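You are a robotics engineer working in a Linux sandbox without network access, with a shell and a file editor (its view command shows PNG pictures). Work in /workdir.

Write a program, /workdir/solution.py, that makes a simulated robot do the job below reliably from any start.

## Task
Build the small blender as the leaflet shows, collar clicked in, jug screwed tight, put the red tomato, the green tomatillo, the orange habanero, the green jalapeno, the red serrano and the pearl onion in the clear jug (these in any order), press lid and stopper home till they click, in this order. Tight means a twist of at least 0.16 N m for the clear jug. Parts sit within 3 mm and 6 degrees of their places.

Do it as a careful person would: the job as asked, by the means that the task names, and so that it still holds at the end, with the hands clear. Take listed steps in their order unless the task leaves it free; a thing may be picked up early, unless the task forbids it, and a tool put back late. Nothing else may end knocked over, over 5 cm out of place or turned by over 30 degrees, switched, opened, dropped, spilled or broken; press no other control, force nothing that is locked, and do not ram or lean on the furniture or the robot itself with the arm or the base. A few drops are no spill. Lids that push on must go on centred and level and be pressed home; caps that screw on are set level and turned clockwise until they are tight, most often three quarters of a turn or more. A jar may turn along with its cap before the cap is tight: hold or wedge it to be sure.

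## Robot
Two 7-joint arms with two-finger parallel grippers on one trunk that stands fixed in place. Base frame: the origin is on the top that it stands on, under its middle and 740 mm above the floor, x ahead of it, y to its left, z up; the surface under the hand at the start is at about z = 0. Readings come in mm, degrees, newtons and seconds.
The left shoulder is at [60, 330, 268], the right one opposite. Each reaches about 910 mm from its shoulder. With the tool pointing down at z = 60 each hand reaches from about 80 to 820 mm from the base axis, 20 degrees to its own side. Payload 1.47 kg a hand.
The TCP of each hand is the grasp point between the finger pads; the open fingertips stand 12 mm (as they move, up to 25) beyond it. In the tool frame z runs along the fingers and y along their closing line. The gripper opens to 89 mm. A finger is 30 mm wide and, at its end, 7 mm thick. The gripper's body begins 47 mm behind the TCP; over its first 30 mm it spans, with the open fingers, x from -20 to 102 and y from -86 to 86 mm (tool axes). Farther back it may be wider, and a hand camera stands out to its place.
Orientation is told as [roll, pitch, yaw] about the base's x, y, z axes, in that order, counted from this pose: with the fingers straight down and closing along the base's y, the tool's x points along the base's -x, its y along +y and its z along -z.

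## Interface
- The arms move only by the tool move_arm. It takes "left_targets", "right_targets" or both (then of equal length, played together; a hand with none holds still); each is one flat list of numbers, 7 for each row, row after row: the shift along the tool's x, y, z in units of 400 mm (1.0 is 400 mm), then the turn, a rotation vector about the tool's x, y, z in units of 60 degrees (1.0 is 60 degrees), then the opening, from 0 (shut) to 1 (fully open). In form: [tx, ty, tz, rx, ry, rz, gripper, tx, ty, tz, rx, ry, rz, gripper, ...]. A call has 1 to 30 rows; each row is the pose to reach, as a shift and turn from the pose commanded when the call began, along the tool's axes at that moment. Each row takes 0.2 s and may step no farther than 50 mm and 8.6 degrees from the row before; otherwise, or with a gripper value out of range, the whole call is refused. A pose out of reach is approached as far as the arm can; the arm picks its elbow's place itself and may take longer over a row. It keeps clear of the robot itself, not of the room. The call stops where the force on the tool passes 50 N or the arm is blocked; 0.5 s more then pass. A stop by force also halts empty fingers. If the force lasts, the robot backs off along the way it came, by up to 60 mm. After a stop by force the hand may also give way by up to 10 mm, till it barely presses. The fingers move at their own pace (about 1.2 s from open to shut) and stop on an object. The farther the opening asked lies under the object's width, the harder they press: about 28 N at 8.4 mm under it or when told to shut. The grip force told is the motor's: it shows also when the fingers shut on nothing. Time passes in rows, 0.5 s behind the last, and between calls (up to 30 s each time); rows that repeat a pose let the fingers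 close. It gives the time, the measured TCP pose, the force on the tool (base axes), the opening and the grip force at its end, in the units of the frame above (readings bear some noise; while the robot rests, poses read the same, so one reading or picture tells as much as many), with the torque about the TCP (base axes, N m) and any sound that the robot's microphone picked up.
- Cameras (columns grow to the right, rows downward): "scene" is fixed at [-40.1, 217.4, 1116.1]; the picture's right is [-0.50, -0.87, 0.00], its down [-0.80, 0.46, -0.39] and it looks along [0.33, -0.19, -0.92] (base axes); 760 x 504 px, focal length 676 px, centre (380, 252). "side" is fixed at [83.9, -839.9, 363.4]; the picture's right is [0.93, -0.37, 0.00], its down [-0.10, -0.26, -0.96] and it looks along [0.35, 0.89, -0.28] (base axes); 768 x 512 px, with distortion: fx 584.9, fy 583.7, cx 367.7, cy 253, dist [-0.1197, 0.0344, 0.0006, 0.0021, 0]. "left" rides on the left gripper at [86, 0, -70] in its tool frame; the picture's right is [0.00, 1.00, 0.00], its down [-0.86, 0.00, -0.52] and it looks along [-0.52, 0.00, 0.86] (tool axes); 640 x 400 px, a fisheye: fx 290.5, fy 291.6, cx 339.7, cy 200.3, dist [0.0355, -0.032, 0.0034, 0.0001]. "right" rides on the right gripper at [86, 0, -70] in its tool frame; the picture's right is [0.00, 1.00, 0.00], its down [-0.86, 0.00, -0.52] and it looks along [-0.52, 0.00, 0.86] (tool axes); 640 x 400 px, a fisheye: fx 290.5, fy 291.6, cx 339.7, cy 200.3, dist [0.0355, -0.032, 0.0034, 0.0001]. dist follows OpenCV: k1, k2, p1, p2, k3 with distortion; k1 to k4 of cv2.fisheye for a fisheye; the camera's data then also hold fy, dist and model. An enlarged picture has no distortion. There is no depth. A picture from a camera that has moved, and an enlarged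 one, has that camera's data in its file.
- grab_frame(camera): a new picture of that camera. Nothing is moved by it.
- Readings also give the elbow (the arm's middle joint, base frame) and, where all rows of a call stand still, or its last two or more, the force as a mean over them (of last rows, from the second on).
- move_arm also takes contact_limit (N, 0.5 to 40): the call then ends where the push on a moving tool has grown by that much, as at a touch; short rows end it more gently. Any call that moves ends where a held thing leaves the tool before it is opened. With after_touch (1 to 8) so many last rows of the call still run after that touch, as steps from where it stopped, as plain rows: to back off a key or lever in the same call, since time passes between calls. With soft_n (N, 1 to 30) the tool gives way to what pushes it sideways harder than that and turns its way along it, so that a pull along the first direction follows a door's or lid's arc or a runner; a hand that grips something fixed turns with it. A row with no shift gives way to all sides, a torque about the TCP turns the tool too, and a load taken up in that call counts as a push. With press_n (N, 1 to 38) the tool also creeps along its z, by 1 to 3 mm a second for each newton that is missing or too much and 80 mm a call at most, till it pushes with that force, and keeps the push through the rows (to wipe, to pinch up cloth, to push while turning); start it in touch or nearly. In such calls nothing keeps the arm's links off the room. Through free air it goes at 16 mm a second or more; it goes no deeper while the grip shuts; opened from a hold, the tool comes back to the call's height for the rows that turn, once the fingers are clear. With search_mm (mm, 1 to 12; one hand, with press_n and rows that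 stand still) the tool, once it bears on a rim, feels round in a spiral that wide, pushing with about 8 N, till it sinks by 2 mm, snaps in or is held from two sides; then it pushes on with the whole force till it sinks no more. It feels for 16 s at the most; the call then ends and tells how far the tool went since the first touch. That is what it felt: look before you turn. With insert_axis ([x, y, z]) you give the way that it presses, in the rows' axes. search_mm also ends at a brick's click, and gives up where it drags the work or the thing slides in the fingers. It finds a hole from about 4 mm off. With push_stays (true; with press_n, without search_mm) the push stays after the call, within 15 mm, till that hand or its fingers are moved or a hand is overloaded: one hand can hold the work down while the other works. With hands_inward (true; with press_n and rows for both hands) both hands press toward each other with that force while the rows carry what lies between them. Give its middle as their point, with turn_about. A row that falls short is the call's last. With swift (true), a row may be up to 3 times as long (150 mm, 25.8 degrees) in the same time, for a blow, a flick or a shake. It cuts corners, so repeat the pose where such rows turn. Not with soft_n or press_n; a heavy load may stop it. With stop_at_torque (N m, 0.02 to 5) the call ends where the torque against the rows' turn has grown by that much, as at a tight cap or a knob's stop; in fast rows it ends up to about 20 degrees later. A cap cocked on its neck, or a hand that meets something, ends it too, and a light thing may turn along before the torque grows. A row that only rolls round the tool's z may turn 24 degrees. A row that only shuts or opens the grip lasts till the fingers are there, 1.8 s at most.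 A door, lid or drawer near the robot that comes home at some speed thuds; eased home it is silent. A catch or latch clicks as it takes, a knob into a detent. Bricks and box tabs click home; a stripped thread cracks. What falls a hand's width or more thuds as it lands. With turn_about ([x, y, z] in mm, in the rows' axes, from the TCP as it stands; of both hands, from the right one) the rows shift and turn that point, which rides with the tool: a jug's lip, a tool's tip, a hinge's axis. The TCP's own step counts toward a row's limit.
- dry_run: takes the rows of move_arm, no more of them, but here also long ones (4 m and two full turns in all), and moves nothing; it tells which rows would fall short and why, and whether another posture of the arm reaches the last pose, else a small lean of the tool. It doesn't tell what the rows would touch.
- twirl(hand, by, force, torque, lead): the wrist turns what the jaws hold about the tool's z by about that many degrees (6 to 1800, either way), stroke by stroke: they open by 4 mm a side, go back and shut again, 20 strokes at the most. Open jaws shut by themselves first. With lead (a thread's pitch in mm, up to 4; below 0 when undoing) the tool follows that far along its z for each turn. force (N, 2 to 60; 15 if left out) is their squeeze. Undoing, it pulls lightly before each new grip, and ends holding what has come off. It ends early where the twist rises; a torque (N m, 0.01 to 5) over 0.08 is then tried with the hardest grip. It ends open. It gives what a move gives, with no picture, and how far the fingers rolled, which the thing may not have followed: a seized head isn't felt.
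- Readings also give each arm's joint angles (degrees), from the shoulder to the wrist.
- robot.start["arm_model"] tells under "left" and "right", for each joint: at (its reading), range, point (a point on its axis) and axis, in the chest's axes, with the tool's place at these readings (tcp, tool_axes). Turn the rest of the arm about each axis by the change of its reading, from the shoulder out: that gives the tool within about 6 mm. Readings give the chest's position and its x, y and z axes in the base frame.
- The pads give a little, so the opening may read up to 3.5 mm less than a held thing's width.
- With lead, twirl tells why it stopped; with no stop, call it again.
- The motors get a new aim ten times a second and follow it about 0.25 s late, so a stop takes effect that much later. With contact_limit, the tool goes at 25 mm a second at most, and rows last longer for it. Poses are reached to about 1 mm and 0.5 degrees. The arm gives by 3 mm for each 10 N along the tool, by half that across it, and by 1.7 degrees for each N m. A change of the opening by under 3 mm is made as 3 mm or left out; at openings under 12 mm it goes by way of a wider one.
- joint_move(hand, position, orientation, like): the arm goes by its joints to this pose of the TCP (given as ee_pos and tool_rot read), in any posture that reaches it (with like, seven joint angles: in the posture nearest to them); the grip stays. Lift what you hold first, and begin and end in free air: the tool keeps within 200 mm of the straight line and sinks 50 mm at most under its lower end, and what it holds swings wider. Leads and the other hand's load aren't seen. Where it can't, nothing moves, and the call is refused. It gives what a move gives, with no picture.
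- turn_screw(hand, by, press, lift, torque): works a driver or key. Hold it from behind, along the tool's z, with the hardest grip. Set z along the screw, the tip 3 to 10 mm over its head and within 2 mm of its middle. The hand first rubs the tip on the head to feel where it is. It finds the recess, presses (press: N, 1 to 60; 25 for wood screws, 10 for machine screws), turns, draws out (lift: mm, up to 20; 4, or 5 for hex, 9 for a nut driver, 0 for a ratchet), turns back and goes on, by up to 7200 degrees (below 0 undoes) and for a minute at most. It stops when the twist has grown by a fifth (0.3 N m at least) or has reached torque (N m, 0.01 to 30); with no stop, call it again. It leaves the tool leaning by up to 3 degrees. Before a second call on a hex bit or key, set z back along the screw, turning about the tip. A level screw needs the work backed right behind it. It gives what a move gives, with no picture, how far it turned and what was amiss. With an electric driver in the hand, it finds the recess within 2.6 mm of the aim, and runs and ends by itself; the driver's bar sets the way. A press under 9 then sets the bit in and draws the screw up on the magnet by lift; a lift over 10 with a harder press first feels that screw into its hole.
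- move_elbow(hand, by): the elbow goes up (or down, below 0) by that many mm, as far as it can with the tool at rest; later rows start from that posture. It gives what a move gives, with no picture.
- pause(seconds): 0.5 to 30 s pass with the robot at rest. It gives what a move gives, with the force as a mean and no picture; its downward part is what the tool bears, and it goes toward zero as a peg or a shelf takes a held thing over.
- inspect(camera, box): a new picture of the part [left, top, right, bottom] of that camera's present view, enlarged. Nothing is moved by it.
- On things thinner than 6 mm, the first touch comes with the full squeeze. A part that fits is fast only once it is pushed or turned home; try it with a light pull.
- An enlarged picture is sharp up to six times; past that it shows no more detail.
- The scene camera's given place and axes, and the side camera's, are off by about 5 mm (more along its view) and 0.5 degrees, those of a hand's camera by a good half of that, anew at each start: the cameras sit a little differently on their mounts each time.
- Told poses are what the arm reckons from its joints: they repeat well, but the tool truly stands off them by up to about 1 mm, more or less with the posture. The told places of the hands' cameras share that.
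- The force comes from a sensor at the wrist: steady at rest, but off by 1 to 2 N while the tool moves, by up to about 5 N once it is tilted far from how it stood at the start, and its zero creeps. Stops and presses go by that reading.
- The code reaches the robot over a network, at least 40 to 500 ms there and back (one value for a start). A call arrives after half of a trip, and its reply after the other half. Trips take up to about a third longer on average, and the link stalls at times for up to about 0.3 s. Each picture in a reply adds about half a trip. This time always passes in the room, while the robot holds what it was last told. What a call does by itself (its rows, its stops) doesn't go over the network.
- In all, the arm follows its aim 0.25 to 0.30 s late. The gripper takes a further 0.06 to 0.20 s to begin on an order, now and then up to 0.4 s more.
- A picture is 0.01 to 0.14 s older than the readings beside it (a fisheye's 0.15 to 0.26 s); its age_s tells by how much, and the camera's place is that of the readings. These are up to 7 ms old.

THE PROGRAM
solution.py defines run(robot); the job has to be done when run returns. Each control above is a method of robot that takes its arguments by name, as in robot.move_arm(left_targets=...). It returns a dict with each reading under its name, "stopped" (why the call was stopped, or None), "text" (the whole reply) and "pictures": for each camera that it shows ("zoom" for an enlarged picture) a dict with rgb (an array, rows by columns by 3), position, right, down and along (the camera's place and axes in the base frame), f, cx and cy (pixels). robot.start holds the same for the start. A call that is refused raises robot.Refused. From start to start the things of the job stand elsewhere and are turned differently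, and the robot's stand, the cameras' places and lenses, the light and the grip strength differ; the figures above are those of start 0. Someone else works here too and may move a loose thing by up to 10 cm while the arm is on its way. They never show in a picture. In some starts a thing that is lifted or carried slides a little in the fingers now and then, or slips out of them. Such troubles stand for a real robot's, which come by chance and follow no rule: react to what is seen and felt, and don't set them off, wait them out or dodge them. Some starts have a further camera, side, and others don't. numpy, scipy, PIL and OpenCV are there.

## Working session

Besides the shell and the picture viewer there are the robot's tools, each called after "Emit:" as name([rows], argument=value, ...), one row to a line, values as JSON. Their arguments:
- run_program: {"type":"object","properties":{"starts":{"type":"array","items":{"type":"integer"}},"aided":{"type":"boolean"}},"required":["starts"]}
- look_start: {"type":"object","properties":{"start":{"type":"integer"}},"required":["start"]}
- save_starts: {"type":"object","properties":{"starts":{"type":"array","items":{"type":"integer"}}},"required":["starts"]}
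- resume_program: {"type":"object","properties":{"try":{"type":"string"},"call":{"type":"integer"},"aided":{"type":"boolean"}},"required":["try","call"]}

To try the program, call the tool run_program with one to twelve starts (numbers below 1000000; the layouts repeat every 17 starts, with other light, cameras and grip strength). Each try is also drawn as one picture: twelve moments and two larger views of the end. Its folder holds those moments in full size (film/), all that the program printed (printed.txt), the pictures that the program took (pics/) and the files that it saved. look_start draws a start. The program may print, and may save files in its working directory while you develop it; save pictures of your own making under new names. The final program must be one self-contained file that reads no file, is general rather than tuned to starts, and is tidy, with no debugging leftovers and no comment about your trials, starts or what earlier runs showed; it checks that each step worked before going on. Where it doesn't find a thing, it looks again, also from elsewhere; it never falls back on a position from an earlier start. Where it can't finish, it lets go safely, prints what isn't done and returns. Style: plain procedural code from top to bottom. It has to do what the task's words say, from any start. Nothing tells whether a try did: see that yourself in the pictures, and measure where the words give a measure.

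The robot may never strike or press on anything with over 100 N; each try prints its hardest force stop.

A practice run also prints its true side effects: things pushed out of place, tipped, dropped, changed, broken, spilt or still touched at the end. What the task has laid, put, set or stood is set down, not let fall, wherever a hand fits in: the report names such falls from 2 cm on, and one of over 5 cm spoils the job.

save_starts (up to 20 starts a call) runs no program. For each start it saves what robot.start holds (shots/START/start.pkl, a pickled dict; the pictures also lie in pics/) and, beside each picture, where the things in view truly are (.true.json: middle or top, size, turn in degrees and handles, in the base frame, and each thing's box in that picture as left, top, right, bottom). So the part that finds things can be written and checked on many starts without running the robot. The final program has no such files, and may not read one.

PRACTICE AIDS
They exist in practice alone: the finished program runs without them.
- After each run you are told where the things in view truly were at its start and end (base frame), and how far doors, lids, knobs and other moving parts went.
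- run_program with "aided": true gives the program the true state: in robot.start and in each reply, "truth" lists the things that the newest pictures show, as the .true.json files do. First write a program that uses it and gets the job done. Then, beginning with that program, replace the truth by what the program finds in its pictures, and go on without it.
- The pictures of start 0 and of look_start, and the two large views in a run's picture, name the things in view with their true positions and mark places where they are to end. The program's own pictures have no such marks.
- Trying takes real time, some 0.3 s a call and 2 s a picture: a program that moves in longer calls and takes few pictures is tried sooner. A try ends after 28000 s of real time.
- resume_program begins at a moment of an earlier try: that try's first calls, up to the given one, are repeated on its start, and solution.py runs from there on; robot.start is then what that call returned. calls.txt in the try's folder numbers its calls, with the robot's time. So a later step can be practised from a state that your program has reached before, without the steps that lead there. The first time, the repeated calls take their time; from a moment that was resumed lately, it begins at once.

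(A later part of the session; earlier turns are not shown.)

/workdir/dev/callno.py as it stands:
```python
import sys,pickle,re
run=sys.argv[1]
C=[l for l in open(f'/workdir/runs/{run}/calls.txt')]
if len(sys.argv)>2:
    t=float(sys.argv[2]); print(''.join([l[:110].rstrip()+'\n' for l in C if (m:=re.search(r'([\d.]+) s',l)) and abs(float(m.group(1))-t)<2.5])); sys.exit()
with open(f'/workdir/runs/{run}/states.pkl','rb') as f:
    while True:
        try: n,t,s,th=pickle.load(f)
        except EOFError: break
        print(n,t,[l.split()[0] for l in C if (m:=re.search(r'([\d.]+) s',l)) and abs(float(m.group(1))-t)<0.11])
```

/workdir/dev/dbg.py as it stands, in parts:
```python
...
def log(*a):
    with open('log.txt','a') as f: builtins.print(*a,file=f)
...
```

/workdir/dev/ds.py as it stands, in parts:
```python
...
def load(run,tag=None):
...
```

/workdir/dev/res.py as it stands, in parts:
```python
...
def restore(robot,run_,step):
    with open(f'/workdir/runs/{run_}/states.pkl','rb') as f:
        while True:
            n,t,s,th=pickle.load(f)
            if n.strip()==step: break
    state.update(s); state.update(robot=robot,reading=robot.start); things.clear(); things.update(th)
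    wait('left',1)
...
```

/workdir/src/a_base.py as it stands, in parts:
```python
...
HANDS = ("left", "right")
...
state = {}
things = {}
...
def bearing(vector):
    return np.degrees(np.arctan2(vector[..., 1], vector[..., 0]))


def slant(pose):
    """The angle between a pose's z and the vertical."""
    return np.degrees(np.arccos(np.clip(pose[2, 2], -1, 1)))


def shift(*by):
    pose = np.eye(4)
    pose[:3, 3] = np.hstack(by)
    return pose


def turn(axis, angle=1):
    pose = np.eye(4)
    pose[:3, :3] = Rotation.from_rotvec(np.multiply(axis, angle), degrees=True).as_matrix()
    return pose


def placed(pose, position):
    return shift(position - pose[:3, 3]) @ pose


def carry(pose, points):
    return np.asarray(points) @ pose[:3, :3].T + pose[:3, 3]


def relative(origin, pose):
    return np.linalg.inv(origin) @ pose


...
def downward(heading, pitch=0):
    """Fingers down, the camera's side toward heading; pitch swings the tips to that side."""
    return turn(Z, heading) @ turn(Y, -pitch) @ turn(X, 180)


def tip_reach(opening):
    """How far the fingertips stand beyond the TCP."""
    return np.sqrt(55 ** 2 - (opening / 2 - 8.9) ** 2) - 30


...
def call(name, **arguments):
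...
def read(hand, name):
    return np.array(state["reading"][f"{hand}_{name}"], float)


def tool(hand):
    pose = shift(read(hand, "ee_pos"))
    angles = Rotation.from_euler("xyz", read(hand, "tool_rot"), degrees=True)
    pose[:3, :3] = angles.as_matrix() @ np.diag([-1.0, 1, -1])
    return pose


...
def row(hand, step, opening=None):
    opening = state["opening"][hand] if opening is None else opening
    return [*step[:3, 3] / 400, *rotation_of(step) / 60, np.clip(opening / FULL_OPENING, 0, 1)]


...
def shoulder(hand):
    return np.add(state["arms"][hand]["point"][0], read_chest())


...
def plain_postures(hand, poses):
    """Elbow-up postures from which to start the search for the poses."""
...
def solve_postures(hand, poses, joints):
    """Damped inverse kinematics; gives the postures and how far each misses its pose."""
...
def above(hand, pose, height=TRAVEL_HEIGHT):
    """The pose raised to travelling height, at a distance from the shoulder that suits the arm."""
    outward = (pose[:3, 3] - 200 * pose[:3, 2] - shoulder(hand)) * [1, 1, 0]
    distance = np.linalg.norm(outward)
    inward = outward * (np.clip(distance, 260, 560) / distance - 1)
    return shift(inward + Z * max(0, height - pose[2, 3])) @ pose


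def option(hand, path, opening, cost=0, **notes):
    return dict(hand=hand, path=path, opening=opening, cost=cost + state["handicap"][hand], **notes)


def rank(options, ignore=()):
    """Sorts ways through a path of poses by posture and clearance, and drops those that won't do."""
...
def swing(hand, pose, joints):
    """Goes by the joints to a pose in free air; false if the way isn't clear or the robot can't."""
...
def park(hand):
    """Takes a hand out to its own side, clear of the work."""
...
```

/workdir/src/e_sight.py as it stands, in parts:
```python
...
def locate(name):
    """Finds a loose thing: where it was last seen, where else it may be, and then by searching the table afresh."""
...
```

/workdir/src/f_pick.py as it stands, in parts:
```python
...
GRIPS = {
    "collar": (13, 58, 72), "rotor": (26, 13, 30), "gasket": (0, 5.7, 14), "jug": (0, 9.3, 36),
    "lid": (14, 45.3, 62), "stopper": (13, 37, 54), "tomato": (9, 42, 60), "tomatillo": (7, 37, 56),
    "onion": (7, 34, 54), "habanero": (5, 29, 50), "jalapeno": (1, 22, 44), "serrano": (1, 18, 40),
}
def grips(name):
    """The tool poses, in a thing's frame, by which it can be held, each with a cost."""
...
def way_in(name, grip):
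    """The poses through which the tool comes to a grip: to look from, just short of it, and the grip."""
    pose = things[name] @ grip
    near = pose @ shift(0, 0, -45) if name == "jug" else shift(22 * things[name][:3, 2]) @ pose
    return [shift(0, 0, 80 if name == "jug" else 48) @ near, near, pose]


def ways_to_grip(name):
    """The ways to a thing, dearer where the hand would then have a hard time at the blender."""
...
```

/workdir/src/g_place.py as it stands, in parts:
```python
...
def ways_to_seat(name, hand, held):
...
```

```bash
cd /workdir; cat dev/sh.sh; ls dev; cat mk.sh; cat dev/log.py; W=200 dev/sh.sh 039_start0 | tail -70
```

```text
#!/bin/bash
# sh.sh run_dir [from] [to] : compact log
awk -v a=${2:-0} -v b=${3:-99999} '{t=($1+0>0)?$1+0:t} t>=a && t<=b' /workdir/runs/$1/log.txt | grep -v "reaches\|start_on : [lr]\|measure blender\|measure motor" | sed 's/TRUE //g; s/  */ /g; s/\.0\([], ]\)/\1/g' | cut -c1-${W:-140}
__pycache__
c1.py
callno.py
dbg.py
dims.py
dims2.py
ds.py
e1.py
e10.py
e11.py
e12.py
e13.py
e14.py
e15.py
e16.py
e17.py
e18.py
e19.py
e2.py
e20.py
e21.py
e22.py
e23.py
e24.py
e3.py
e4.py
e5.py
e6.py
e7.py
e8.py
e9.py
ed.py
gt.py
k1.py
k2.py
k3.py
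k4.py
lib0.py
log.py
mont.py
r1.py
res.py
sh.sh
t1.py
t10.py
t11.py
t12.py
t13.py
t14.py
t15.py
t16.py
t17.py
t18.py
t19.py
t2.py
t3.py
t4.py
t5.py
t6.py
t7.py
t8.py
t9.py
#!/bin/bash
# mk.sh [dev script]: builds solution.py from src/, with the dev helpers if a script is named
cd /workdir
if [ -z "$1" ]; then cat src/*.py > solution.py; else cat src/*.py dev/dbg.py $(for f in "$@"; do echo dev/$f.py; done) > solution.py; fi
python3 -m py_compile solution.py
# logging wrappers (dev only)
import functools,traceback
def T(): return state['reading']['time_s']
def _mid(n,P): return carry(P,[0,0,{'jug':75,'motor':92}.get(n,12)])
def _err(n,P):
    n={'blender':'motor'}.get(n,n)
    if n not in TRUE or P is None: return ''
    t=RAW[n]
    if n=='jug': return f"ctr-err {carry(P,[23,0,74.7])-t['centre']} yaw {wrap(bearing(P[:,0])-t['yaw']):.0f} tilt {slant(P):.1f}/{t['tilt']}"
    return f"err {_mid(n,P)-_mid(n,TRUE[n])} tilt {slant(P):.1f}/{t['tilt']}"+(f" yaw {wrap(bearing(P[:,0])-t['yaw'],180):.0f}" if n in('collar','motor','jalapeno','serrano') else '')
def _tr(n):
    t=RAW.get(n); return f"TRUE {n} {t['centre']} yaw {t['yaw']} tilt {t['tilt']} z {t['foot_top_z']}" if t and 'centre' in t else ''
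def logged(name,before=None,after=None):
    f=globals()[name]
    @functools.wraps(f)
    def g(*a,**k):
        TAG.append(name+' '+' '.join(x for x in a if isinstance(x,str)))
        if before: before(*a,**k)
        try: r=f(*a,**k)
        finally: tag=TAG.pop()
        if after:
            try: s=after(r,*a,**k)
            except Exception as e: s=f'logerr {e!r}'
            if s is not None: log(f"{T():6.0f} {'  '*(len(TAG)-1)}{tag}: {s}")
        return r
    globals()[name]=g
NV=[0]
def _keep(r,*a,**k):
    NV[0]+=1; keep(r,TAG[-1],no=NV[0],things={k:v.copy() for k,v in things.items()},t=T())
logged('close_view',after=_keep); logged('wide_view',after=_keep)
logged('survey',after=lambda r,*a:' '.join(f"{n[:4]}:"+','.join('%d'%np.linalg.norm((p-_mid(n,TRUE[n]))[:2]) for p in L[:2]) for n,L in sorted(state['leads'].items()) if n in TRUE and n!='leaflet'))
logged('measure',after=lambda r,n,*a,**k:f"#{NV[0]} sup {r[1]:.2f} {_err(n,r[0])}")
logged('sight',after=lambda r,n,*a,**k:f"#{NV[0]} {r} {_err(n,things.get(n))}" if n in VEGETABLES or not r else None)
logged('sight_closely'); logged('sight_load'); logged('sight_blender')
logged('solve_mount',after=lambda r,*a:f"{r:.2f}")
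logged('calibrate',after=lambda r,h:f"{r} {_err('motor',things['motor'])}")
logged('swing',after=lambda r,h,p,j:None if r else f'refused {p[:3,3]} {j}')
logged('reaches',after=lambda r,*a:None if r else 'falls short')
logged('start_on',after=lambda r,o,*a:'NO WAY of %d'%len(o) if not r else (f"{r['hand']} total {r['total']:.1f} { {k:r[k] for k in r if k in ('yaw','pinch')} } z-axis {r['path'][-1][:3,2]} x-axis {r['path'][-1][:3,0]}" if len(r['path'])>1 else None))
logged('take',after=lambda r,n,h,g:f"{r} w={read(h,'grip_width')} f={read(h,'grasp_force')} {_tr(n)}")
logged('touch',after=lambda r,h,g,*a:f"{r} short {tool(h)[:3,3]-g[:3,3]} F {force(h)} "+(_tr(state['held'][h][0]) if state['held'][h] else ''))
logged('orbit',after=lambda r,h,by,**k:f"{r:.0f} tw {twist(h):.2f} F {force(h).round(1)} z {tool(h)[2,3]:.1f} rel {(RAW['jug']['yaw']-RAW['motor']['yaw'])%360:.0f} m {RAW['motor']['yaw']} {RAW['motor']['centre'][:2]} foot {RAW['jug']['foot_top_z'][0]} tilt {RAW['jug']['tilt']}")
for _n in('bring','lower','catch_thread'): logged(_n,after=lambda r,*a:str(r is not None and r is not False))
logged('back_off',before=lambda n,h:log('BACKOFF',T(),n,tool(h)[:3,3],read(h,'grip_width'),read(h,'grasp_force'),_tr(n))); logged('find_blender',after=lambda r,*a:str(r)); logged('sight_gasket',after=lambda r,*a:f'z {r[2,3]:.1f} tilt {slant(r):.1f} '+_tr('gasket')); logged('feel_in',before=lambda n,h,z:RAW.__setitem__('_t',(T(),tool(h)[:3,3])),after=lambda r,n,h,z:None if T()==RAW['_t'][0] else f'{r} took {T()-RAW["_t"][0]:.0f}s by {tool(h)[:3,3]-RAW["_t"][1]} '+_tr(n)); logged('tamp_gasket',after=lambda r,*a:_tr('gasket')); logged('stroke',before=lambda h:log('offset',round(twist(h),3)),after=lambda r,*a:f'{r}'); logged('pick_up'); logged('locate')
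logged('put_in',after=lambda r,n:_tr(n)); logged('press_home',after=lambda r,n,*a:_tr(n)); logged('screw_tight',after=lambda r:_tr('jug')+_tr('gasket'))
def _snap(n):
    def b(*a,**k):
        with open('states.pkl','ab') as f: pickle.dump((n+' '+' '.join(x for x in a if isinstance(x,str)),T(),{k:v for k,v in state.items() if k not in('robot','reading')},dict(things)),f)
    return b
for _n in('fit_collar','fit_rotor','fit_gasket','fit_jug','screw_tight','add_vegetable','fit_lid','fit_stopper'): logged(_n,before=_snap(_n),after=lambda r,*a:'done '+' | '.join(_tr(n) for n in state['built'][-1:]))
 30 survey : coll:8,476 gask:5,688 haba:6,360 jala:5 jug:7,369 lid:4 moto:5,236 onio:8,185 roto:4,577 serr:6,610 stop:4,488 toma:3 toma:2,441
 61 solve_mount : 0.13
 61 calibrate left: True err [-0.13 0.31 0. ] tilt 0.0/0 yaw -1
 85 solve_mount : 0.13
 85 calibrate right: True err [0.87 0.17 0. ] tilt 0.0/0 yaw -1
 94 measure jug: #14 sup 0.70 ctr-err [1.27 0.68 1.91] yaw 1 tilt 87.5/85
 99 measure collar: #15 sup 0.87 err [-0.42 0.56 -0.2 ] tilt 6.0/6 yaw 0
 124 start_on : NO WAY of 6
 131 measure collar: #16 sup 0.87 err [-0.8 0.58 -1.77] tilt 5.6/6 yaw -0
 156 start_on : NO WAY of 6
 162 measure collar: #17 sup 0.87 err [-0.65 1.03 -0.75] tilt 5.9/6 yaw -0
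 187 start_on : NO WAY of 6
 194 measure collar: #18 sup 0.87 err [-0.23 0.66 -0.63] tilt 6.0/6 yaw -0
 219 start_on : NO WAY of 6
 226 measure collar: #19 sup 0.86 err [-0.38 0.57 -0.71] tilt 5.9/6 yaw -0
 250 start_on : NO WAY of 6
 256 measure collar: #20 sup 0.86 err [-0.52 0.76 -1.61] tilt 5.6/6 yaw 0
 282 start_on : NO WAY of 6
```

```bash
cd /workdir; cat src/b_view.py src/d_spot.py; cat dev/ds.py dev/res.py dev/r1.py
```

```text
# ---------------------------------------------------------------- pictures

def as_view(picture, hand):
    """A picture with its camera's pose in the frame of the tool that carries it."""
    camera = shift(picture["position"])
    camera[:3, :3] = np.transpose([picture["right"], picture["down"], picture["along"]])
    return dict(picture, hand=hand, tool=tool(hand), camera=relative(tool(hand), camera),
                width=float(read(hand, "grip_width")), load=state["held"][hand])


def eye(view):
    return view["tool"] @ state["mount"][view["hand"]] @ view["camera"]


def project(view, points):
    x, y, z = np.moveaxis(carry(np.linalg.inv(eye(view)), points), -1, 0)
    if view.get("model") == "fisheye":
        off = np.hypot(x, y) + 1e-9
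        angle = np.minimum(np.arctan2(off, z), 1.4)
        scale = angle * np.polyval([*view["dist"][::-1], 1], angle ** 2) / off
    else:
        scale = 1 / np.maximum(z, 1)
    return np.stack([view["cx"] + view["f"] * x * scale, view["cy"] + view.get("fy", view["f"]) * y * scale], -1)


def wide_view(hand):
    wait(hand, 2)
    return as_view(call("grab_frame", camera=hand)["pictures"][hand], hand)


def close_view(hand, point, radius):
    """An enlarged picture of what lies within a radius of a point."""
    wait(hand, 2)
    lens = dict(state["lens"][hand], tool=tool(hand))
    corners = project(lens, point + radius * np.array([(1, 0), (-1, 0), (0, 1), (0, -1)]) @ eye(lens)[:3, :2].T)
    size = np.array(lens["rgb"].shape[1::-1])
    first = np.clip(corners.min(0), 0, size - 40)
    box = np.hstack([first, np.clip(corners.max(0), first + 40, size)])
    return as_view(call("inspect", camera=hand, box=box.round().astype(int).tolist())["pictures"]["zoom"], hand)


def viewpoint(point, heading, pitch, distance):
    """The tool pose from which the hand's camera looks straight at a point."""
    pose = downward(heading, pitch)
    return placed(pose, point - carry(pose, np.array([86, 0, -70]) + distance * np.array([-0.517, 0, 0.856])))


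# ---------------------------------------------------------------- spotting things by colour and outline

def oval(length, width=None, count=20):
    """An outline, counter-clockwise; with a negative length it runs the other way, as round a hole."""
    angles = np.linspace(0, 2 * np.pi, count, endpoint=False)
    return np.stack([length * np.cos(angles), abs(width or length) * np.sin(angles)], 1)


def polygon(corners, count):
    corners = np.array([*corners, corners[0]], float)
    marks = np.hstack([0, np.cumsum(np.linalg.norm(np.diff(corners, axis=0), axis=1))])
    return np.transpose([np.interp(np.linspace(0, marks[-1], count, endpoint=False), marks, c) for c in corners.T])


# Middle and half width of the hue, and the saturation that makes it plain.
HUES = {"red": (5, 16, 0.35), "orange": (31, 12, 0.22), "lime": (70, 18, 0.3), "green": (104, 19, 0.25),
        "teal": (163, 25, 0.15)}

# Colour, heights of the outline, its slack, how deep the colour reaches in from it,
# the turns to try, and the outlines seen from above.
LOOKS = {
    "motor": ("grey", (90,), 7, 14, [0], [oval(56, count=30), oval(-12, count=8)]),
    "collar": ("dark", (10, 26), 4.5, 11, [0], [oval(29, count=24), oval(-10, count=8)]),
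    "rotor": ("grey", (21,), 5, 20, [0], [oval(23)]),
    "gasket": ("red", (17,), 2.7, 2.7, [0], [oval(24), oval(-18.7)]),
    "jug": ("grey", (52,), 8, 22, range(0, 360, 10),
            [polygon([(-75, -25), (-62, -25), (-42, -44), (75, -54), (75, 54), (-42, 44), (-62, 25), (-75, 25)], 44)]),
    "lid": ("teal", (20,), 7, 14, [0], [oval(57, count=30), oval(-14, count=6)]),
    "stopper": ("dark", (14, 30), 4.5, 15, [0], [oval(19)]),
    "tomato": ("red", (26,), 6, 10, [0], [oval(21)]),
    "tomatillo": ("lime", (24,), 6, 10, [0], [oval(18.5)]),
    "onion": ("white", (24,), 5, 10, [0], [oval(17)]),
    "habanero": ("orange", (23,), 5, 8, [0], [oval(14.5)]),
    "jalapeno": ("green", (18,), 4.5, 8, range(0, 180, 10), [oval(23, 10)]),
    "serrano": ("red", (16,), 4.5, 7, range(0, 180, 10), [oval(23, 8)]),
    "leaflet": ("grey", (0,), 12, 24, (-6, -3, 0, 3, 6), [polygon([(40, 215), (0, 215), (0, -215), (40, -215)], 60)[:32]]),
}


def ramp(value, start, end):
    return np.clip((value - start) / (end - start), 0, 1)


def shades(rgb, colour):
    """For each pixel, a level that is higher on a thing of this colour than beside it, and how well the colour fits."""
    high, low = rgb.max(-1), rgb.min(-1)
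    saturation = (high - low) / (high + 12)
    if colour in HUES:
        hue, spread, plain = HUES[colour]
        fits = ramp(abs(wrap(cv2.cvtColor(rgb, cv2.COLOR_RGB2HSV)[..., 0] - hue)), spread + 3, spread - 3)
        return fits * saturation / plain, fits
    level = {"dark": -np.log(high + 8) / 0.3, "white": np.log(low + 8) / 0.25, "grey": -saturation / 0.2}[colour]
    return level, ramp(saturation, 0.55, 0.38)


def unblocked(view):
    """A mask of the picture without its border and without the hand that took it."""
    if "unblocked" not in view:
        mask = np.zeros(view["rgb"].shape[:2], np.float32)
        mask[2:-2, 2:-2] = 1
        balls = np.vstack([hand_balls(view["width"])[:-4], [(18, y, -62, 14) for y in range(-50, 51, 10)]])
        centres = carry(view["tool"], balls[:, :3])
        edges = project(view, centres[:, None] + (balls[:, 3:, None] + 4) * oval(1) @ eye(view)[:3, :2].T)
        for edge in np.clip(edges, -9000, 9000).astype(np.int32):
            cv2.fillPoly(mask, [edge], 0)
        view["unblocked"] = mask
    return view["unblocked"]


def flattened(view, colour, ground, heights, cell):
    """A view laid onto level planes: their shades, which cells it shows, and how steeply it looks at them."""
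    rays = np.dstack([ground, np.full(ground.shape[:2], heights[-1])]) - eye(view)[:3, 3]
    distance = np.linalg.norm(rays, axis=-1)
    rgb = cv2.GaussianBlur(view["rgb"].astype(np.float32), (0, 0), max(0.5, 0.3 * cell * view["f"] / distance.min()))
    layers = []
    for height in heights:
        pixels = project(view, np.dstack([ground, np.full(distance.shape, height)]))
        layers.append(shades(sample(rgb, pixels), colour))
    shown = sample(unblocked(view), pixels) * (rays @ eye(view)[:3, 2] > 0.55 * distance)
    return np.array(layers), shown, abs(rays[..., 2]) / distance


def spot(name, views, middle, reach):
    """Where a thing may lie within reach of a point: scores from 0 to 1 and level poses, best first."""
    colour, heights, slack, depth, turns, outlines = LOOKS[name]
    points = np.vstack(outlines)
    outward = np.vstack([unit(np.gradient(line, axis=0)[:, ::-1] * [1, -1]) for line in outlines])
    probes = points[:, None] + outward[:, None] * np.array([-slack, -depth, slack, 2.3 * slack])[:, None]
    cell = slack / 1.5
    rim = int(np.linalg.norm(probes, axis=-1).max() / cell) + 2
    nx, ny = (np.ones(2) * reach / cell).astype(int)
    ground = middle[:2] + cell * np.moveaxis(np.mgrid[-nx - rim:nx + rim + 1, -ny - rim:ny + rim + 1], 0, -1)

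    def window(layer, offset):
        x, y = rim + np.round(offset / cell).astype(int)
        return layer[..., x:x + 2 * nx + 1, y:y + 2 * ny + 1]

    total, weights = np.zeros((2, len(turns), 2 * nx + 1, 2 * ny + 1), np.float32)
    for view in views:
        layers, shown, steepness = flattened(view, colour, ground, heights, cell)
        for i, angle in enumerate(turns):
            votes, cover = 0, 0
            for probe in probes @ turn(Z, angle)[:2, :2].T:
                inner, core, outer, far = (window(layers[:, 0], offset) for offset in probe)
                step = np.clip(np.minimum(inner, core) - np.maximum(outer, far), 0, 1)
                seen = window(shown, probe[0]) * window(shown, probe[2]) / len(probes)
                votes, cover = votes + seen * (step * window(layers[:, 1], probe[0])).max(0), cover + seen
            weight = (cover * window(steepness, np.zeros(2))) ** 6
            total[i] += weight * ndimage.maximum_filter(votes, 1 + 2 * int(7 / cell) * (len(views) > 1))
            weights[i] += weight
    scores = total / np.maximum(weights, 0.1)
    best = ndimage.gaussian_filter(scores.max(0), 0.7 if len(views) == 1 else 5 / cell)
    peaks = np.argwhere((best == ndimage.maximum_filter(best, int(30 / cell))) & (best > 0.2))
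    found = [(scores[:, x, y].max(), shift(ground[x + rim, y + rim], heights[0]) @ turn(Z, turns[scores[:, x, y].argmax()]))
             for x, y in peaks]
    return sorted(found, key=lambda item: -item[0])[:6]
import sys,glob,pickle,cv2,numpy as np,re
sys.path.insert(0,'/workdir/dev')
_src=''.join(open(f).read() for f in sorted(glob.glob('/workdir/src/*.py')))
exec(compile(_src,'src','exec'))
from gt import *
np.set_printoptions(precision=2,suppress=True,linewidth=200)
class _R0: start=pickle.load(open('/workdir/shots/1/start.pkl','rb'))
begin(_R0)
def load(run,tag=None):
    out=[]
    with open(f'{run}/views.pkl','rb') as f:
        while True:
            try: v=pickle.load(f)
            except EOFError: break
            if tag and not re.match(tag,v['tag']): continue
            v['rgb']=cv2.imdecode(v['rgb'],1); v['run']=run; v['start']=int(run.split('start')[-1]); out.append(v)
    return out
def runs(a,b=None): return [r for r in sorted(glob.glob('/workdir/runs/*_start*')) if a<=int(r.split('/')[-1].split('_')[0])<=(b or a) and glob.glob(r+'/views.pkl')]
def sheet(ims,out,cols=6,w=320,h=None,labels=None):
    h=h or w; T=[]
    for k,i in enumerate(ims):
        if i.ndim==2: i=np.dstack([i]*3)
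        i=np.ascontiguousarray(np.clip(i,0,255).astype(np.uint8)); s=min(w/i.shape[1],h/i.shape[0]); i=cv2.resize(i,None,fx=s,fy=s,interpolation=cv2.INTER_AREA)
        c=np.zeros((h,w,3),np.uint8); c[:i.shape[0],:i.shape[1]]=i[:h,:w]
        if labels: cv2.putText(c,str(labels[k]),(3,13),0,0.45,(0,0,0),3); cv2.putText(c,str(labels[k]),(3,13),0,0.45,(255,255,0),1)
        T.append(c)
    while len(T)%cols: T.append(np.zeros_like(T[0]))
    cv2.imwrite('/workdir/my/'+out,np.vstack([np.hstack(T[i:i+cols]) for i in range(0,len(T),cols)])[...,::-1])
def draw(v,name,pose,gamma=0.65,img=None):
    im=np.ascontiguousarray((255*(v['rgb']/255.)**gamma).astype(np.uint8)) if img is None else img
    P,T,W=visible_edges(name,pose,v)
    for p,w in zip(project(v,carry(pose,P)),W):
        if w>0 and np.all(abs(p)<3000): cv2.circle(im,(int(p[0]*8),int(p[1]*8)),10,(255,0,255),-1,cv2.LINE_AA,3)
    return im
def reset():
    for h in HANDS: state['mount'][h]=np.eye(4)
def mvals(h,v):
    seat=shift(v['camera'][:3,3]); M=np.linalg.inv(seat)@state['mount'][h]@seat
    return np.r_[M[:3,3],rotation_of(M)]
RUN={int(r.split('start')[-1]):r for r in runs(32,34)}
import os
MO=pickle.load(open('/workdir/my/mounts.pkl','rb')) if os.path.exists('/workdir/my/mounts.pkl') else {}
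def use(v):
    state['mount'][v['hand']]=v['mount'] if not np.allclose(v['mount'],np.eye(4)) else MO.get((v['start'],v['hand']),np.eye(4)); return v
# resume helper (dev only): dev/res_cfg.py gives RES_RUN, RES_STEP and optionally body()
def restore(robot,run_,step):
    with open(f'/workdir/runs/{run_}/states.pkl','rb') as f:
        while True:
            n,t,s,th=pickle.load(f)
            if n.strip()==step: break
    state.update(s); state.update(robot=robot,reading=robot.start); things.clear(); things.update(th)
    wait('left',1)
def rest(step):
    order=['fit_collar','fit_rotor','fit_gasket','fit_jug','screw_tight']+['add_vegetable '+v for v in VEGETABLES]+['fit_lid','fit_stopper']
    for s in order[order.index(step):]:
        if s=='screw_tight' and step!=s: continue
        f,*a=s.split(); globals()[f](*a)
    for h in HANDS: park(h)
def run(robot):
    restore(robot,'036_start4','fit_gasket')
    state['built'].append('gasket'); things['gasket']=shift(axis_point(100)); hand='right'
    for aside in 0,25,-25:
        pose = sight_gasket(hand)
        if slant(pose) < 6 and pose[2, 3] < 102.5: break
        hand = tamp_gasket(pose,aside)
    fit_jug()
```

```bash
cd /workdir; cat dev/dbg.py; cat > dev/t20.py <<'E'
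exec(open('/workdir/dev/ds.py').read())
import sys
def st(run,step):
    with open(f'/workdir/runs/{run}/states.pkl','rb') as f:
        while True:
            n,t,s,th=pickle.load(f)
            if n.strip()==step: break
    state.update(s); things.clear(); things.update(th)
for run in ('039_start0','039_start14'):
    st(run,'fit_collar')
    v=[v for v in load('/workdir/runs/'+run)][-1]
    things.update(v['things'])
    for n,p in things.items(): print(n,p[:3,3], round(float(bearing(p[:3,0]))),round(slant(p),1))
    print(shoulder('left'))
    name='collar'
    choices = [(grip, cost) for grip, cost in grips(name) if (things[name] @ grip)[2, 2] < -0.35]
    options=[]
    for hand in HANDS:
        for grip, cost in choices:
            path = way_in(name, grip)
            options.append(option(hand, [above(hand, path[0]), *path], GRIPS[name][2], cost, grip=grip))
    r=rank(options,[name])
    for w in r:
        on=rank(ways_to_seat(name, w["hand"], np.linalg.inv(w["grip"])), [name, *state["built"]])
        print(w['hand'],round(w['total'],1),w['path'][-1][:3,0],w['path'][-1][:3,2],w['joints'].round(),[round(o['total'],1) for o in on])
E
OMP_NUM_THREADS=1 python3 dev/t20.py; grep -n "reaches\|swing" runs/039_start0/log.txt | head; grep -n "reaches\|swing" runs/039_start14/log.txt | head
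```

```text
# ======== dev only
import sys,pickle,time
sys.path.insert(0,'/workdir/dev')
from gt import true_poses, truth_file, TN
np.set_printoptions(precision=2,suppress=True,linewidth=200)
import builtins
def log(*a):
    with open('log.txt','a') as f: builtins.print(*a,file=f)
LOG=[]; TRUE={}; TAG=['']; RAW={}
_call=call
def call(name,**k):
    r=_call(name,**k)
    t=r.get('truth')
    if t:
        t=t['things'] if isinstance(t,dict) else t
        TRUE.update(true_poses(t)); RAW.update({TN.get(x['name'],x['name']):x for x in t})
    if 'left_ee_pos' in r and ((r['stopped'] and not ('contact_limit' in k and 'force on th' in r['stopped'])) or 'out of reach' in r['text'] or r.get('heard')):
        log(f"      [{name} t={r['time_s']} stop={str(r['stopped'])[:100]} reach={'out of reach' in r['text']} heard={r.get('heard')}]")
    return r
def keep(v,tag,**k):
    d=dict(v); d['rgb']=cv2.imencode('.png',np.ascontiguousarray(v['rgb']))[1]; d.update(tag=tag,true=dict(TRUE),raw=dict(RAW),mount=state['mount'][v['hand']].copy(),width=float(read(v['hand'],'grip_width')),**k)
    with open('views.pkl','ab') as f: pickle.dump(d,f)
    return v
def start_no():
    import os
    return int(os.getcwd().split('start')[-1])
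jug [361.32 509.19  54.06] 43 87.5
onion [ 300. -270.   24.] 0 0.0
leaflet [528. 108.   0.] 0 0.0
motor [318.2   86.26   0.  ] 107 0.0
tomato [ 248. -356.   26.] 0 0.0
stopper [ 354. -147.    8.] 0 0.0
tomatillo [ 316. -336.   24.] 0 0.0
serrano [ 273. -189.   16.] 100 0.0
rotor [450. 270.   7.] 0 0.0
gasket [291.6 334.2  16. ] 0 0.0
habanero [ 230. -290.   23.] 0 0.0
jalapeno [ 204. -210.   18.] 120 0.0
collar [202.86 312.61   3.36] 176 5.9
lid [ 411.33 -270.      8.  ] 0 0.0
[ 60.1 330.1 268.1]
right 2.7 [ 0.99 -0.07  0.1 ] [ 0.1   0.   -0.99] [81. 21. -1. 62. -6. 96. 84.] [np.float64(0.5), np.float64(6.0)]
right 3.4 [-0.99  0.07 -0.1 ] [ 0.1   0.   -0.99] [ 81.  21.  -1.  62.  -6.  96. -96.] [np.float64(0.5), np.float64(6.0)]
right 8.9 [ 0.99 -0.07 -0.07] [-0.07  0.02 -1.  ] [76. 21.  0. 61.  4. 98. 81.] [np.float64(1.1), np.float64(4.9)]
right 8.9 [ 0.96 -0.07  0.27] [ 0.27 -0.01 -0.96] [ 86.  20.  -2.  65. -15.  94.  87.] [np.float64(0.3), np.float64(7.2)]
right 9.2 [-0.96  0.07 -0.27] [ 0.27 -0.01 -0.96] [ 86.  20.  -2.  64. -15.  94. -93.] [np.float64(1.1), np.float64(4.9)]
right 9.9 [-0.99  0.07  0.07] [-0.07  0.02 -1.  ] [ 76.  21.   0.  61.   4.  98. -99.] [np.float64(0.3), np.float64(7.2)]
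right 27.5 [ 0.97 -0.07 -0.24] [-0.24  0.03 -0.97] [ 71.  22.   2.  61.  13. 100.  78.] [np.float64(1.9), np.float64(4.0)]
right 27.6 [-0.9   0.07 -0.44] [ 0.44 -0.02 -0.9 ] [ 90.  19.  -3.  68. -25.  93. -89.] [np.float64(1.9), np.float64(4.0)]
right 28.1 [ 0.9  -0.07  0.44] [ 0.44 -0.02 -0.9 ] [ 90.  19.  -3.  68. -25.  93.  91.] [np.float64(0.8), np.float64(8.3)]
right 28.9 [-0.97  0.07  0.24] [-0.24  0.03 -0.97] [  71.   22.    2.   61.   13.  100. -102.] [np.float64(0.8), np.float64(8.3)]
habanero [ 296.67 -350.     23.  ] 0 0.0
lid [ 402. -200.    8.] 0 0.0
gasket [289.8 328.8  16. ] 0 0.0
stopper [ 249. -765.    8.] 0 0.0
collar [211.34 241.84   4.5 ] 35 8.0
jalapeno [ 219. -318.   18.] 160 0.0
jug [535.43 445.8   48.26] -66 84.7
tomato [ 356. -380.   26.] 0 0.0
motor [416.71  60.69   0.  ] 103 0.0
rotor [366.67 250.     7.  ] 0 0.0
leaflet [528.  84.   0.] 0 0.0
serrano [ 249. -252.   16.] 140 0.0
onion [ 326.67 -290.     24.  ] 0 0.0
tomatillo [ 388. -316.   24.] 0 0.0
[ 60.1 330.1 268.1]
right 1.8 [0.81 0.58 0.11] [ 0.14 -0.01 -0.99] [80. 21. -1. 62. -8. 96. 43.] [np.float64(1.2), np.float64(5.6)]
right 7.5 [0.77 0.57 0.28] [ 0.28  0.09 -0.96] [ 83.  17.  -1.  70. -15.  85.  47.] [np.float64(0.7), np.float64(6.8)]
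right 8.4 [-0.81 -0.58 -0.11] [ 0.14 -0.01 -0.99] [  80.   21.   -1.   62.   -8.   96. -137.] [np.float64(1.2), np.float64(5.6)]
right 8.5 [ 0.82  0.57 -0.06] [-0.   -0.11 -0.99] [ 76.  24.  -0.  56.  -1. 107.  41.] [np.float64(2.0), np.float64(4.4)]
right 13.5 [-0.77 -0.57 -0.28] [ 0.28  0.09 -0.96] [  83.   17.   -1.   70.  -15.   85. -133.] [np.float64(2.0), np.float64(4.4)]
right 15.5 [-0.82 -0.57  0.06] [-0.   -0.11 -0.99] [  76.   24.   -0.   56.   -1.  107. -139.] [np.float64(0.7), np.float64(6.8)]
right 26.0 [0.71 0.54 0.44] [ 0.41  0.19 -0.89] [ 86.  10.  -1.  84. -24.  74.  53.] [np.float64(0.9), np.float64(7.4)]
right 27.6 [ 0.81  0.54 -0.24] [-0.15 -0.2  -0.97] [ 73.  27.   1.  50.   5. 117.  41.] [np.float64(2.4), np.float64(3.3)]
right 30.4 [-0.71 -0.54 -0.44] [ 0.41  0.19 -0.89] [  86.   10.   -1.   84.  -24.   74. -127.] [np.float64(2.4), np.float64(3.3)]
right 34.7 [-0.81 -0.54  0.24] [-0.15 -0.2  -0.97] [  73.   27.    1.   50.    5.  117. -139.] [np.float64(0.9), np.float64(7.4)]
3:    45     reaches left: falls short
4:    46     reaches left: falls short
5:    48     reaches left: falls short
15:    70     reaches right: falls short
16:    71     reaches right: falls short
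28:   108         reaches right: falls short
29:   113         reaches right: falls short
30:   117         reaches right: falls short
31:   118         reaches right: falls short
32:   123         reaches right: falls short
3:    54     reaches left: falls short
4:    56     reaches left: falls short
14:    83     reaches right: falls short
15:    85     reaches right: falls short
27:   128         reaches right: falls short
28:   130         reaches right: falls short
29:   135         reaches right: falls short
30:   141         reaches right: falls short
31:   146         reaches right: falls short
32:   148         reaches right: falls short
```

```bash
cd /workdir; grep -n "dry_run" runs/039_start0/calls.txt | head -12 | cut -c1-400; sed -n 1,45p runs/039_start0/log.txt | cut -c1-220; ls runs/039_start0
```

```text
28:28 45.3 s dry_run
30:30 46.5 s dry_run
32:32 47.9 s dry_run
34:34 49.2 s dry_run
48:48 70.1 s dry_run
50:50 71.3 s dry_run
52:52 72.7 s dry_run
75:75 108.3 s dry_run
77:77 112.7 s dry_run
79:79 117.3 s dry_run
81:81 118.6 s dry_run
83:83 123.2 s dry_run
    30 survey : coll:8,476 gask:5,688 haba:6,360 jala:5 jug:7,369 lid:4 moto:5,236 onio:8,185 roto:4,577 serr:6,610 stop:4,488 toma:3 toma:2,441
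    42     measure motor: #7 sup 0.78 err [ 2.57  1.16 -6.59] tilt 0.0/0 yaw 72
    45     reaches left: falls short
    46     reaches left: falls short
    48     reaches left: falls short
    49   start_on : left total 3.3 {} z-axis [ 0. -0. -1.] x-axis [0.8 0.6 0. ]
    52   measure motor: #8 sup 0.91 err [ 1.34 -1.2  -5.47] tilt 0.1/0 yaw 72
    57   measure motor: #9 sup 0.93 err [ 1.22  1.62 -5.51] tilt 0.2/0 yaw 72
    61   measure motor: #10 sup 0.89 err [-1.2   1.8  -5.88] tilt 0.2/0 yaw 72
    61   solve_mount : 0.13
    61   measure motor: #10 sup 0.91 err [-0.23  0.06  0.09] tilt 0.1/0 yaw 72
    61   measure motor: #10 sup 0.93 err [-0.25  0.27  0.04] tilt 0.2/0 yaw 72
    61   measure motor: #10 sup 0.89 err [-0.13  0.1  -0.33] tilt 0.1/0 yaw 72
    61 calibrate left: True err [-0.13  0.31  0.  ] tilt 0.0/0 yaw -1
    70     reaches right: falls short
    71     reaches right: falls short
    73   start_on : right total 3.6 {} z-axis [ 0.  0. -1.] x-axis [-0.75  0.67  0.  ]
    76   measure motor: #11 sup 0.93 err [-0.85 -5.07  0.57] tilt 0.1/0 yaw 72
    80   measure motor: #12 sup 0.89 err [ 5.46 -2.46  0.38] tilt 0.2/0 yaw 72
    85   measure motor: #13 sup 0.81 err [3.86 4.57 0.98] tilt 0.2/0 yaw 72
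    85   solve_mount : 0.13
    85   measure motor: #13 sup 0.93 err [ 0.73  0.15 -0.02] tilt 0.1/0 yaw 72
    85   measure motor: #13 sup 0.89 err [ 0.6   0.01 -0.22] tilt 0.2/0 yaw 72
    85   measure motor: #13 sup 0.81 err [0.62 0.21 0.34] tilt 0.2/0 yaw 72
    85 calibrate right: True err [0.87 0.17 0.  ] tilt 0.0/0 yaw -1
    94     measure jug: #14 sup 0.70 ctr-err [1.27 0.68 1.91] yaw 1 tilt 87.5/85
    99           measure collar: #15 sup 0.87 err [-0.42  0.56 -0.2 ] tilt 6.0/6 yaw 0
   108         reaches right: falls short
   113         reaches right: falls short
   117         reaches right: falls short
   118         reaches right: falls short
   123         reaches right: falls short
   124         reaches right: falls short
   124       start_on : NO WAY of 6
   131           measure collar: #16 sup 0.87 err [-0.8   0.58 -1.77] tilt 5.6/6 yaw -0
   139         reaches right: falls short
   144         reaches right: falls short
   148         reaches right: falls short
   150         reaches right: falls short
   154         reaches right: falls short
   156         reaches right: falls short
   156       start_on : NO WAY of 6
   162           measure collar: #17 sup 0.87 err [-0.65  1.03 -0.75] tilt 5.9/6 yaw -0
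   170         reaches right: falls short
   175         reaches right: falls short
calls.txt
film
film.png
log.txt
pics
printed.txt
solution.py
states.pkl
views.pkl
```

View /workdir/runs/039_start0/film.png

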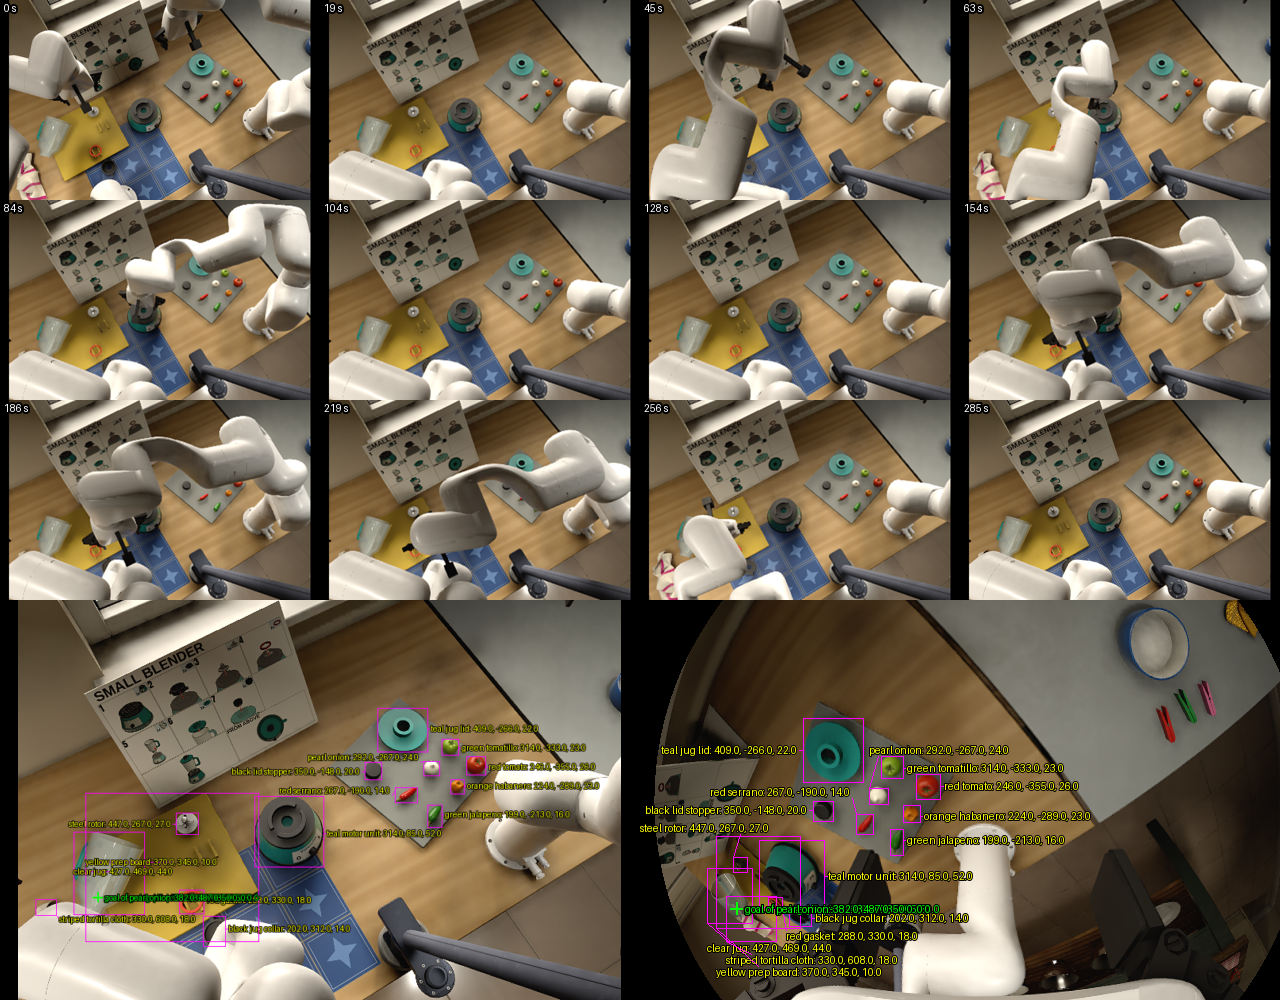

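```bash
cd /workdir; python3 dev/callno.py 039_start0; python3 dev/callno.py 039_start0 100; cat > dev/r1.py <<'E'
def dry(hand,path):
    rows = [row(hand, relative(tool(hand), pose)) for pose in path]
    reply = call("dry_run", **{f"{hand}_targets": np.ravel(rows).tolist()})
    return reply['text'][:420].replace('\n',' | ')
def run(robot):
    restore(robot,'039_start0','fit_collar')
    locate('collar')
    name='collar'
    park('left')
    ws=rank(ways_to_grip(name),[name])
    for way in ws[:3]:
        log(swing('right',way['path'][0],way['joints']), way['path'][-1][:3,0], dry('right',way['path'][1:]))
    # left arm elsewhere
    for hd,r,z in ((90,400,200),(120,400,200),(0,450,250)):
        pose = placed(downward(hd), shoulder('left') + carry(turn(Z, hd), [r, 0, z]))
        if hd==0: park('right')
        log('left to',hd,swing('left', pose, solve_postures('left', pose[None], plain_postures('left', pose[None]))[0][0]),read('left','joint angles'))
        if hd:
            for way in ws[:2]:
                log(swing('right',way['path'][0],way['joints']), way['path'][-1][:3,0], dry('right',way['path'][1:]))
    hand='left'
    for heading in 0,180:
        for pitch in (0,-10,10,-20,20,-30,30):
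            grip=shift(0, 0, 13 + 0.2 * abs(pitch)) @ downward(heading, pitch) @ shift(0, 0, -tip_reach(58))
            path=way_in(name,grip); path=[above(hand,path[0]),*path]
            j=plain_postures(hand,path[0][None]); ms=[]
            for p in path:
                j,m=solve_postures(hand,p[None],j); ms.append(m[0])
                if len(ms)==1: j0=j[0]
            if path[-1][0,2]>0.15: continue
            ok=swing(hand,path[0],j0)
            log(heading,pitch,'z',path[-1][:3,2],'x',path[-1][:3,0],np.array(ms),j[0].round(),ok,dry(hand,path[1:]))
E
./mk.sh log res r1
```

```text
fit_collar  94.1 ['66', '67']
68 97.6 s joint_move
69 98.6 s move_arm
70 98.7 s inspect
71 100.8 s move_arm
72 102.3 s move_arm
```

Emit:
resume_program(try="039_start0", call=67, aided=true)

```text
start 0: the program ran to its end; ended at 154 s after 41 calls; force stops 0; side effects: none; picture: runs/040_start0/film.png
truly, at the start (base frame, mm): teal motor unit middle [314.0, 85.0, 52.0], turned -72.0 degrees; steel rotor middle [447.0, 267.0, 27.0], turned 71.0 degrees; red gasket middle [288.0, 330.0, 18.0], turned -90.0 degrees; black jug collar middle [202.0, 312.0, 14.0], turned 176.0 degrees; clear jug middle [427.0, 469.0, 44.0], turned 42.0 degrees; red tomato middle [246.0, -355.0, 26.0], turned -123.0 degrees; mini jug top [382.0, 487.0, 50.0], turned 42.0 degrees; green tomatillo middle [314.0, -333.0, 23.0], turned -123.0 degrees; orange habanero middle [224.0, -289.0, 23.0], turned -123.0 degrees; green jalapeno middle [199.0, -213.0, 16.0], turned -64.0 degrees; red serrano middle [267.0, -190.0, 14.0], turned -83.0 degrees; pearl onion middle [292.0, -267.0, 24.0], turned -162.0 degrees; teal jug lid middle [409.0, -266.0, 22.0], turned 17.0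 degrees; black lid stopper middle [350.0, -148.0, 20.0], turned 18.0 degrees; yellow prep board middle [370.0, 345.0, 10.0], turned -90.0 degrees; blender leaflet middle [620.0, 102.0, 133.0], turned -88.0 degrees
truly, at the end (base frame, mm): teal motor unit middle [314.0, 85.0, 52.0], turned -72.0 degrees; steel rotor middle [447.0, 267.0, 27.0], turned 71.0 degrees; red gasket middle [288.0, 330.0, 18.0], turned -90.0 degrees; black jug collar middle [202.0, 312.0, 14.0], turned 176.0 degrees; clear jug middle [427.0, 469.0, 44.0], turned 42.0 degrees; red tomato middle [246.0, -355.0, 26.0], turned -123.0 degrees; mini jug top [382.0, 487.0, 50.0], turned 42.0 degrees; green tomatillo middle [314.0, -333.0, 23.0], turned -123.0 degrees; orange habanero middle [224.0, -289.0, 23.0], turned -123.0 degrees; green jalapeno middle [199.0, -213.0, 16.0], turned -64.0 degrees; red serrano middle [267.0, -190.0, 14.0], turned -83.0 degrees; pearl onion middle [292.0, -267.0, 24.0], turned -162.0 degrees; teal jug lid middle [409.0, -266.0, 22.0], turned 17.0 degrees; black lid stopper middle [350.0, -148.0, 20.0], turned 18.0 degrees; yellow prep board middle [370.0, 345.0, 10.0], turned -90.0 degrees
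truly, parts that move: window handle turns from 0 (shut) to 90 (open) degrees: 0 at the start, 0 to 0 on the way, 0 at the end
```

```bash
cd /workdir; cut -c1-700 runs/040_start0/log.txt
```

```text
    98     measure collar: #1 sup 0.87 err [-0.53  0.5  -1.59] tilt 5.8/6 yaw -0
True [ 0.99 -0.07  0.1 ] right hand would fall short: row 1, 2, 3 (row 1: the arm would meet the other arm; short by 218.0 mm and 0.0 degrees; no clear posture reaches the last pose from here; it does with the tool turned by [1.0, 15.0, 0.0] degrees about the base axes)
True [-0.99  0.07 -0.1 ] right hand would fall short: row 1, 2, 3 (row 1: the arm would meet the other arm; short by 275.0 mm and 0.0 degrees; no clear posture reaches the last pose from here; it does with the tool turned by [2.0, 30.0, 0.0] degrees about the base axes)
True [ 0.96 -0.07  0.27] right hand would fall short: row 1, 2, 3 (row 1: the arm would meet the other arm; short by 248.0 mm and 0.0 degrees; no clear posture reaches the last pose from here; it does with the tool turned by [2.0, 30.0, 0.0] degrees about the base axes)
   116 swing left: refused [ 60.1 730.  468. ] [-90.01  -9.    -0.    86.61  -0.01 102.39  -0.01]
left to 90 False [-38.5 -30.4  -0.9 117.1  -0.6  93.3   0.5]
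True [ 0.99 -0.07  0.1 ] right hand would fall short: row 1, 2, 3 (row 1: the arm would meet the other arm; short by 220.0 mm and 0.0 degrees; no clear posture reaches the last pose from here; it does with the tool turned by [1.0, 15.0, 0.0] degrees about the base axes)
True [-0.99  0.07 -0.1 ] right hand would fall short: row 1, 2, 3 (row 1: the arm would meet the other arm; short by 275.0 mm and 0.0 degrees; no clear posture reaches the last pose from here; it does with the tool turned by [2.0, 30.0, 0.0] degrees about the base axes)
   122 swing left: refused [-139.9   676.41  468.  ] [-120.01   -9.     -0.     86.61   -0.01  102.39   -0.01]
left to 120 False [-38.5 -30.4  -0.9 117.1  -0.6  93.3   0.5]
True [ 0.99 -0.07  0.1 ] right hand would fall short: row 1, 2, 3 (row 1: the arm would meet the other arm; short by 220.0 mm and 0.0 degrees; no clear posture reaches the last pose from here; it does with the tool turned by [1.0, 15.0, 0.0] degrees about the base axes)
True [-0.99  0.07 -0.1 ] right hand would fall short: row 1, 2, 3 (row 1: the arm would meet the other arm; short by 275.0 mm and 0.0 degrees; no clear posture reaches the last pose from here; it does with the tool turned by [2.0, 30.0, 0.0] degrees about the base axes)
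left to 0 True [ -6.6   9.2   8.4  55.6  -1.6 115.5   0.8]
0 0 z [ 0.1   0.   -0.99] x [-0.99  0.07 -0.1 ] [  1.21 107.21 142.83 165.78] [  -1. -113.  -20.  178.  -17.  104. -172.] True left hand would fall short: row 1, 2, 3 (row 1: the arm would meet the robot's body; short by 117.0 mm and 0.0 degrees; no clear posture reaches the last pose from here; it does with the tool turned by [2.0, 30.0, 0.0] degrees about the base axes)
0 10 z [-0.07  0.02 -1.  ] x [-0.99  0.07  0.07] [  1.64  44.97 115.66 143.22] [  10.  -71.   -9.  178.  -10.   63. -172.] True left hand would fall short: row 1, 2, 3 (row 1: the arm would meet the robot's body; short by 95.0 mm and 0.0 degrees; no clear posture reaches the last pose from here; it does with the tool turned by [-20.0, 23.0, 2.0] degrees about the base axes)
0 20 z [-0.24  0.03 -0.97] x [-0.97  0.07  0.25] [ 1.88  2.45 14.68 23.98] [  12.  -34.   -8.  178.   -6.   48. -172.] True left hand would fall short: row 1, 2, 3 (row 1: the arm would meet the robot's body; short by 62.0 mm and 0.0 degrees; no clear posture reaches the last pose from here; it does with the tool turned by [-10.0, 11.0, 3.0] degrees about the base axes)
0 30 z [-0.41  0.04 -0.91] x [-0.91  0.06  0.41] [ 2.    5.26  8.16 10.63] [  15.  -20.   -9.  171.   -3.   53. -172.] True every row is in reach
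180 0 z [ 0.1   0.   -0.99] x [ 0.99 -0.07  0.1 ] [  0.   107.75 142.11 161.44] [   8. -113.   -2.  178.   -3.  102.    5.] True left hand would fall short: row 1, 2, 3 (row 1: joint 2, 4 at its end (1 is at the shoulder); short by 21.0 mm and 0.0 degrees; another posture of the arm reaches the last pose)
180 -10 z [-0.07  0.02 -1.  ] x [ 0.99 -0.07 -0.07] [  0.    45.58 116.84 144.92] [  8. -71.   0. 178.  -0.  63.   4.] True left hand would fall short: row 3 (row 3: joint 2, 4 at its end (1 is at the shoulder); short by 21.0 mm and 0.0 degrees; another posture of the arm reaches the last pose)
180 -20 z [-0.24  0.03 -0.97] x [ 0.97 -0.07 -0.25] [ 0.    0.   14.75 24.15] [  7. -34.  -0. 178.   0.  48.   3.] True every row is in reach
180 -30 z [-0.41  0.04 -0.91] x [ 0.91 -0.06 -0.41] [0. 0. 0. 0.] [  7. -19.  -0. 171.   0.  53.   2.] True every row is in reach
```

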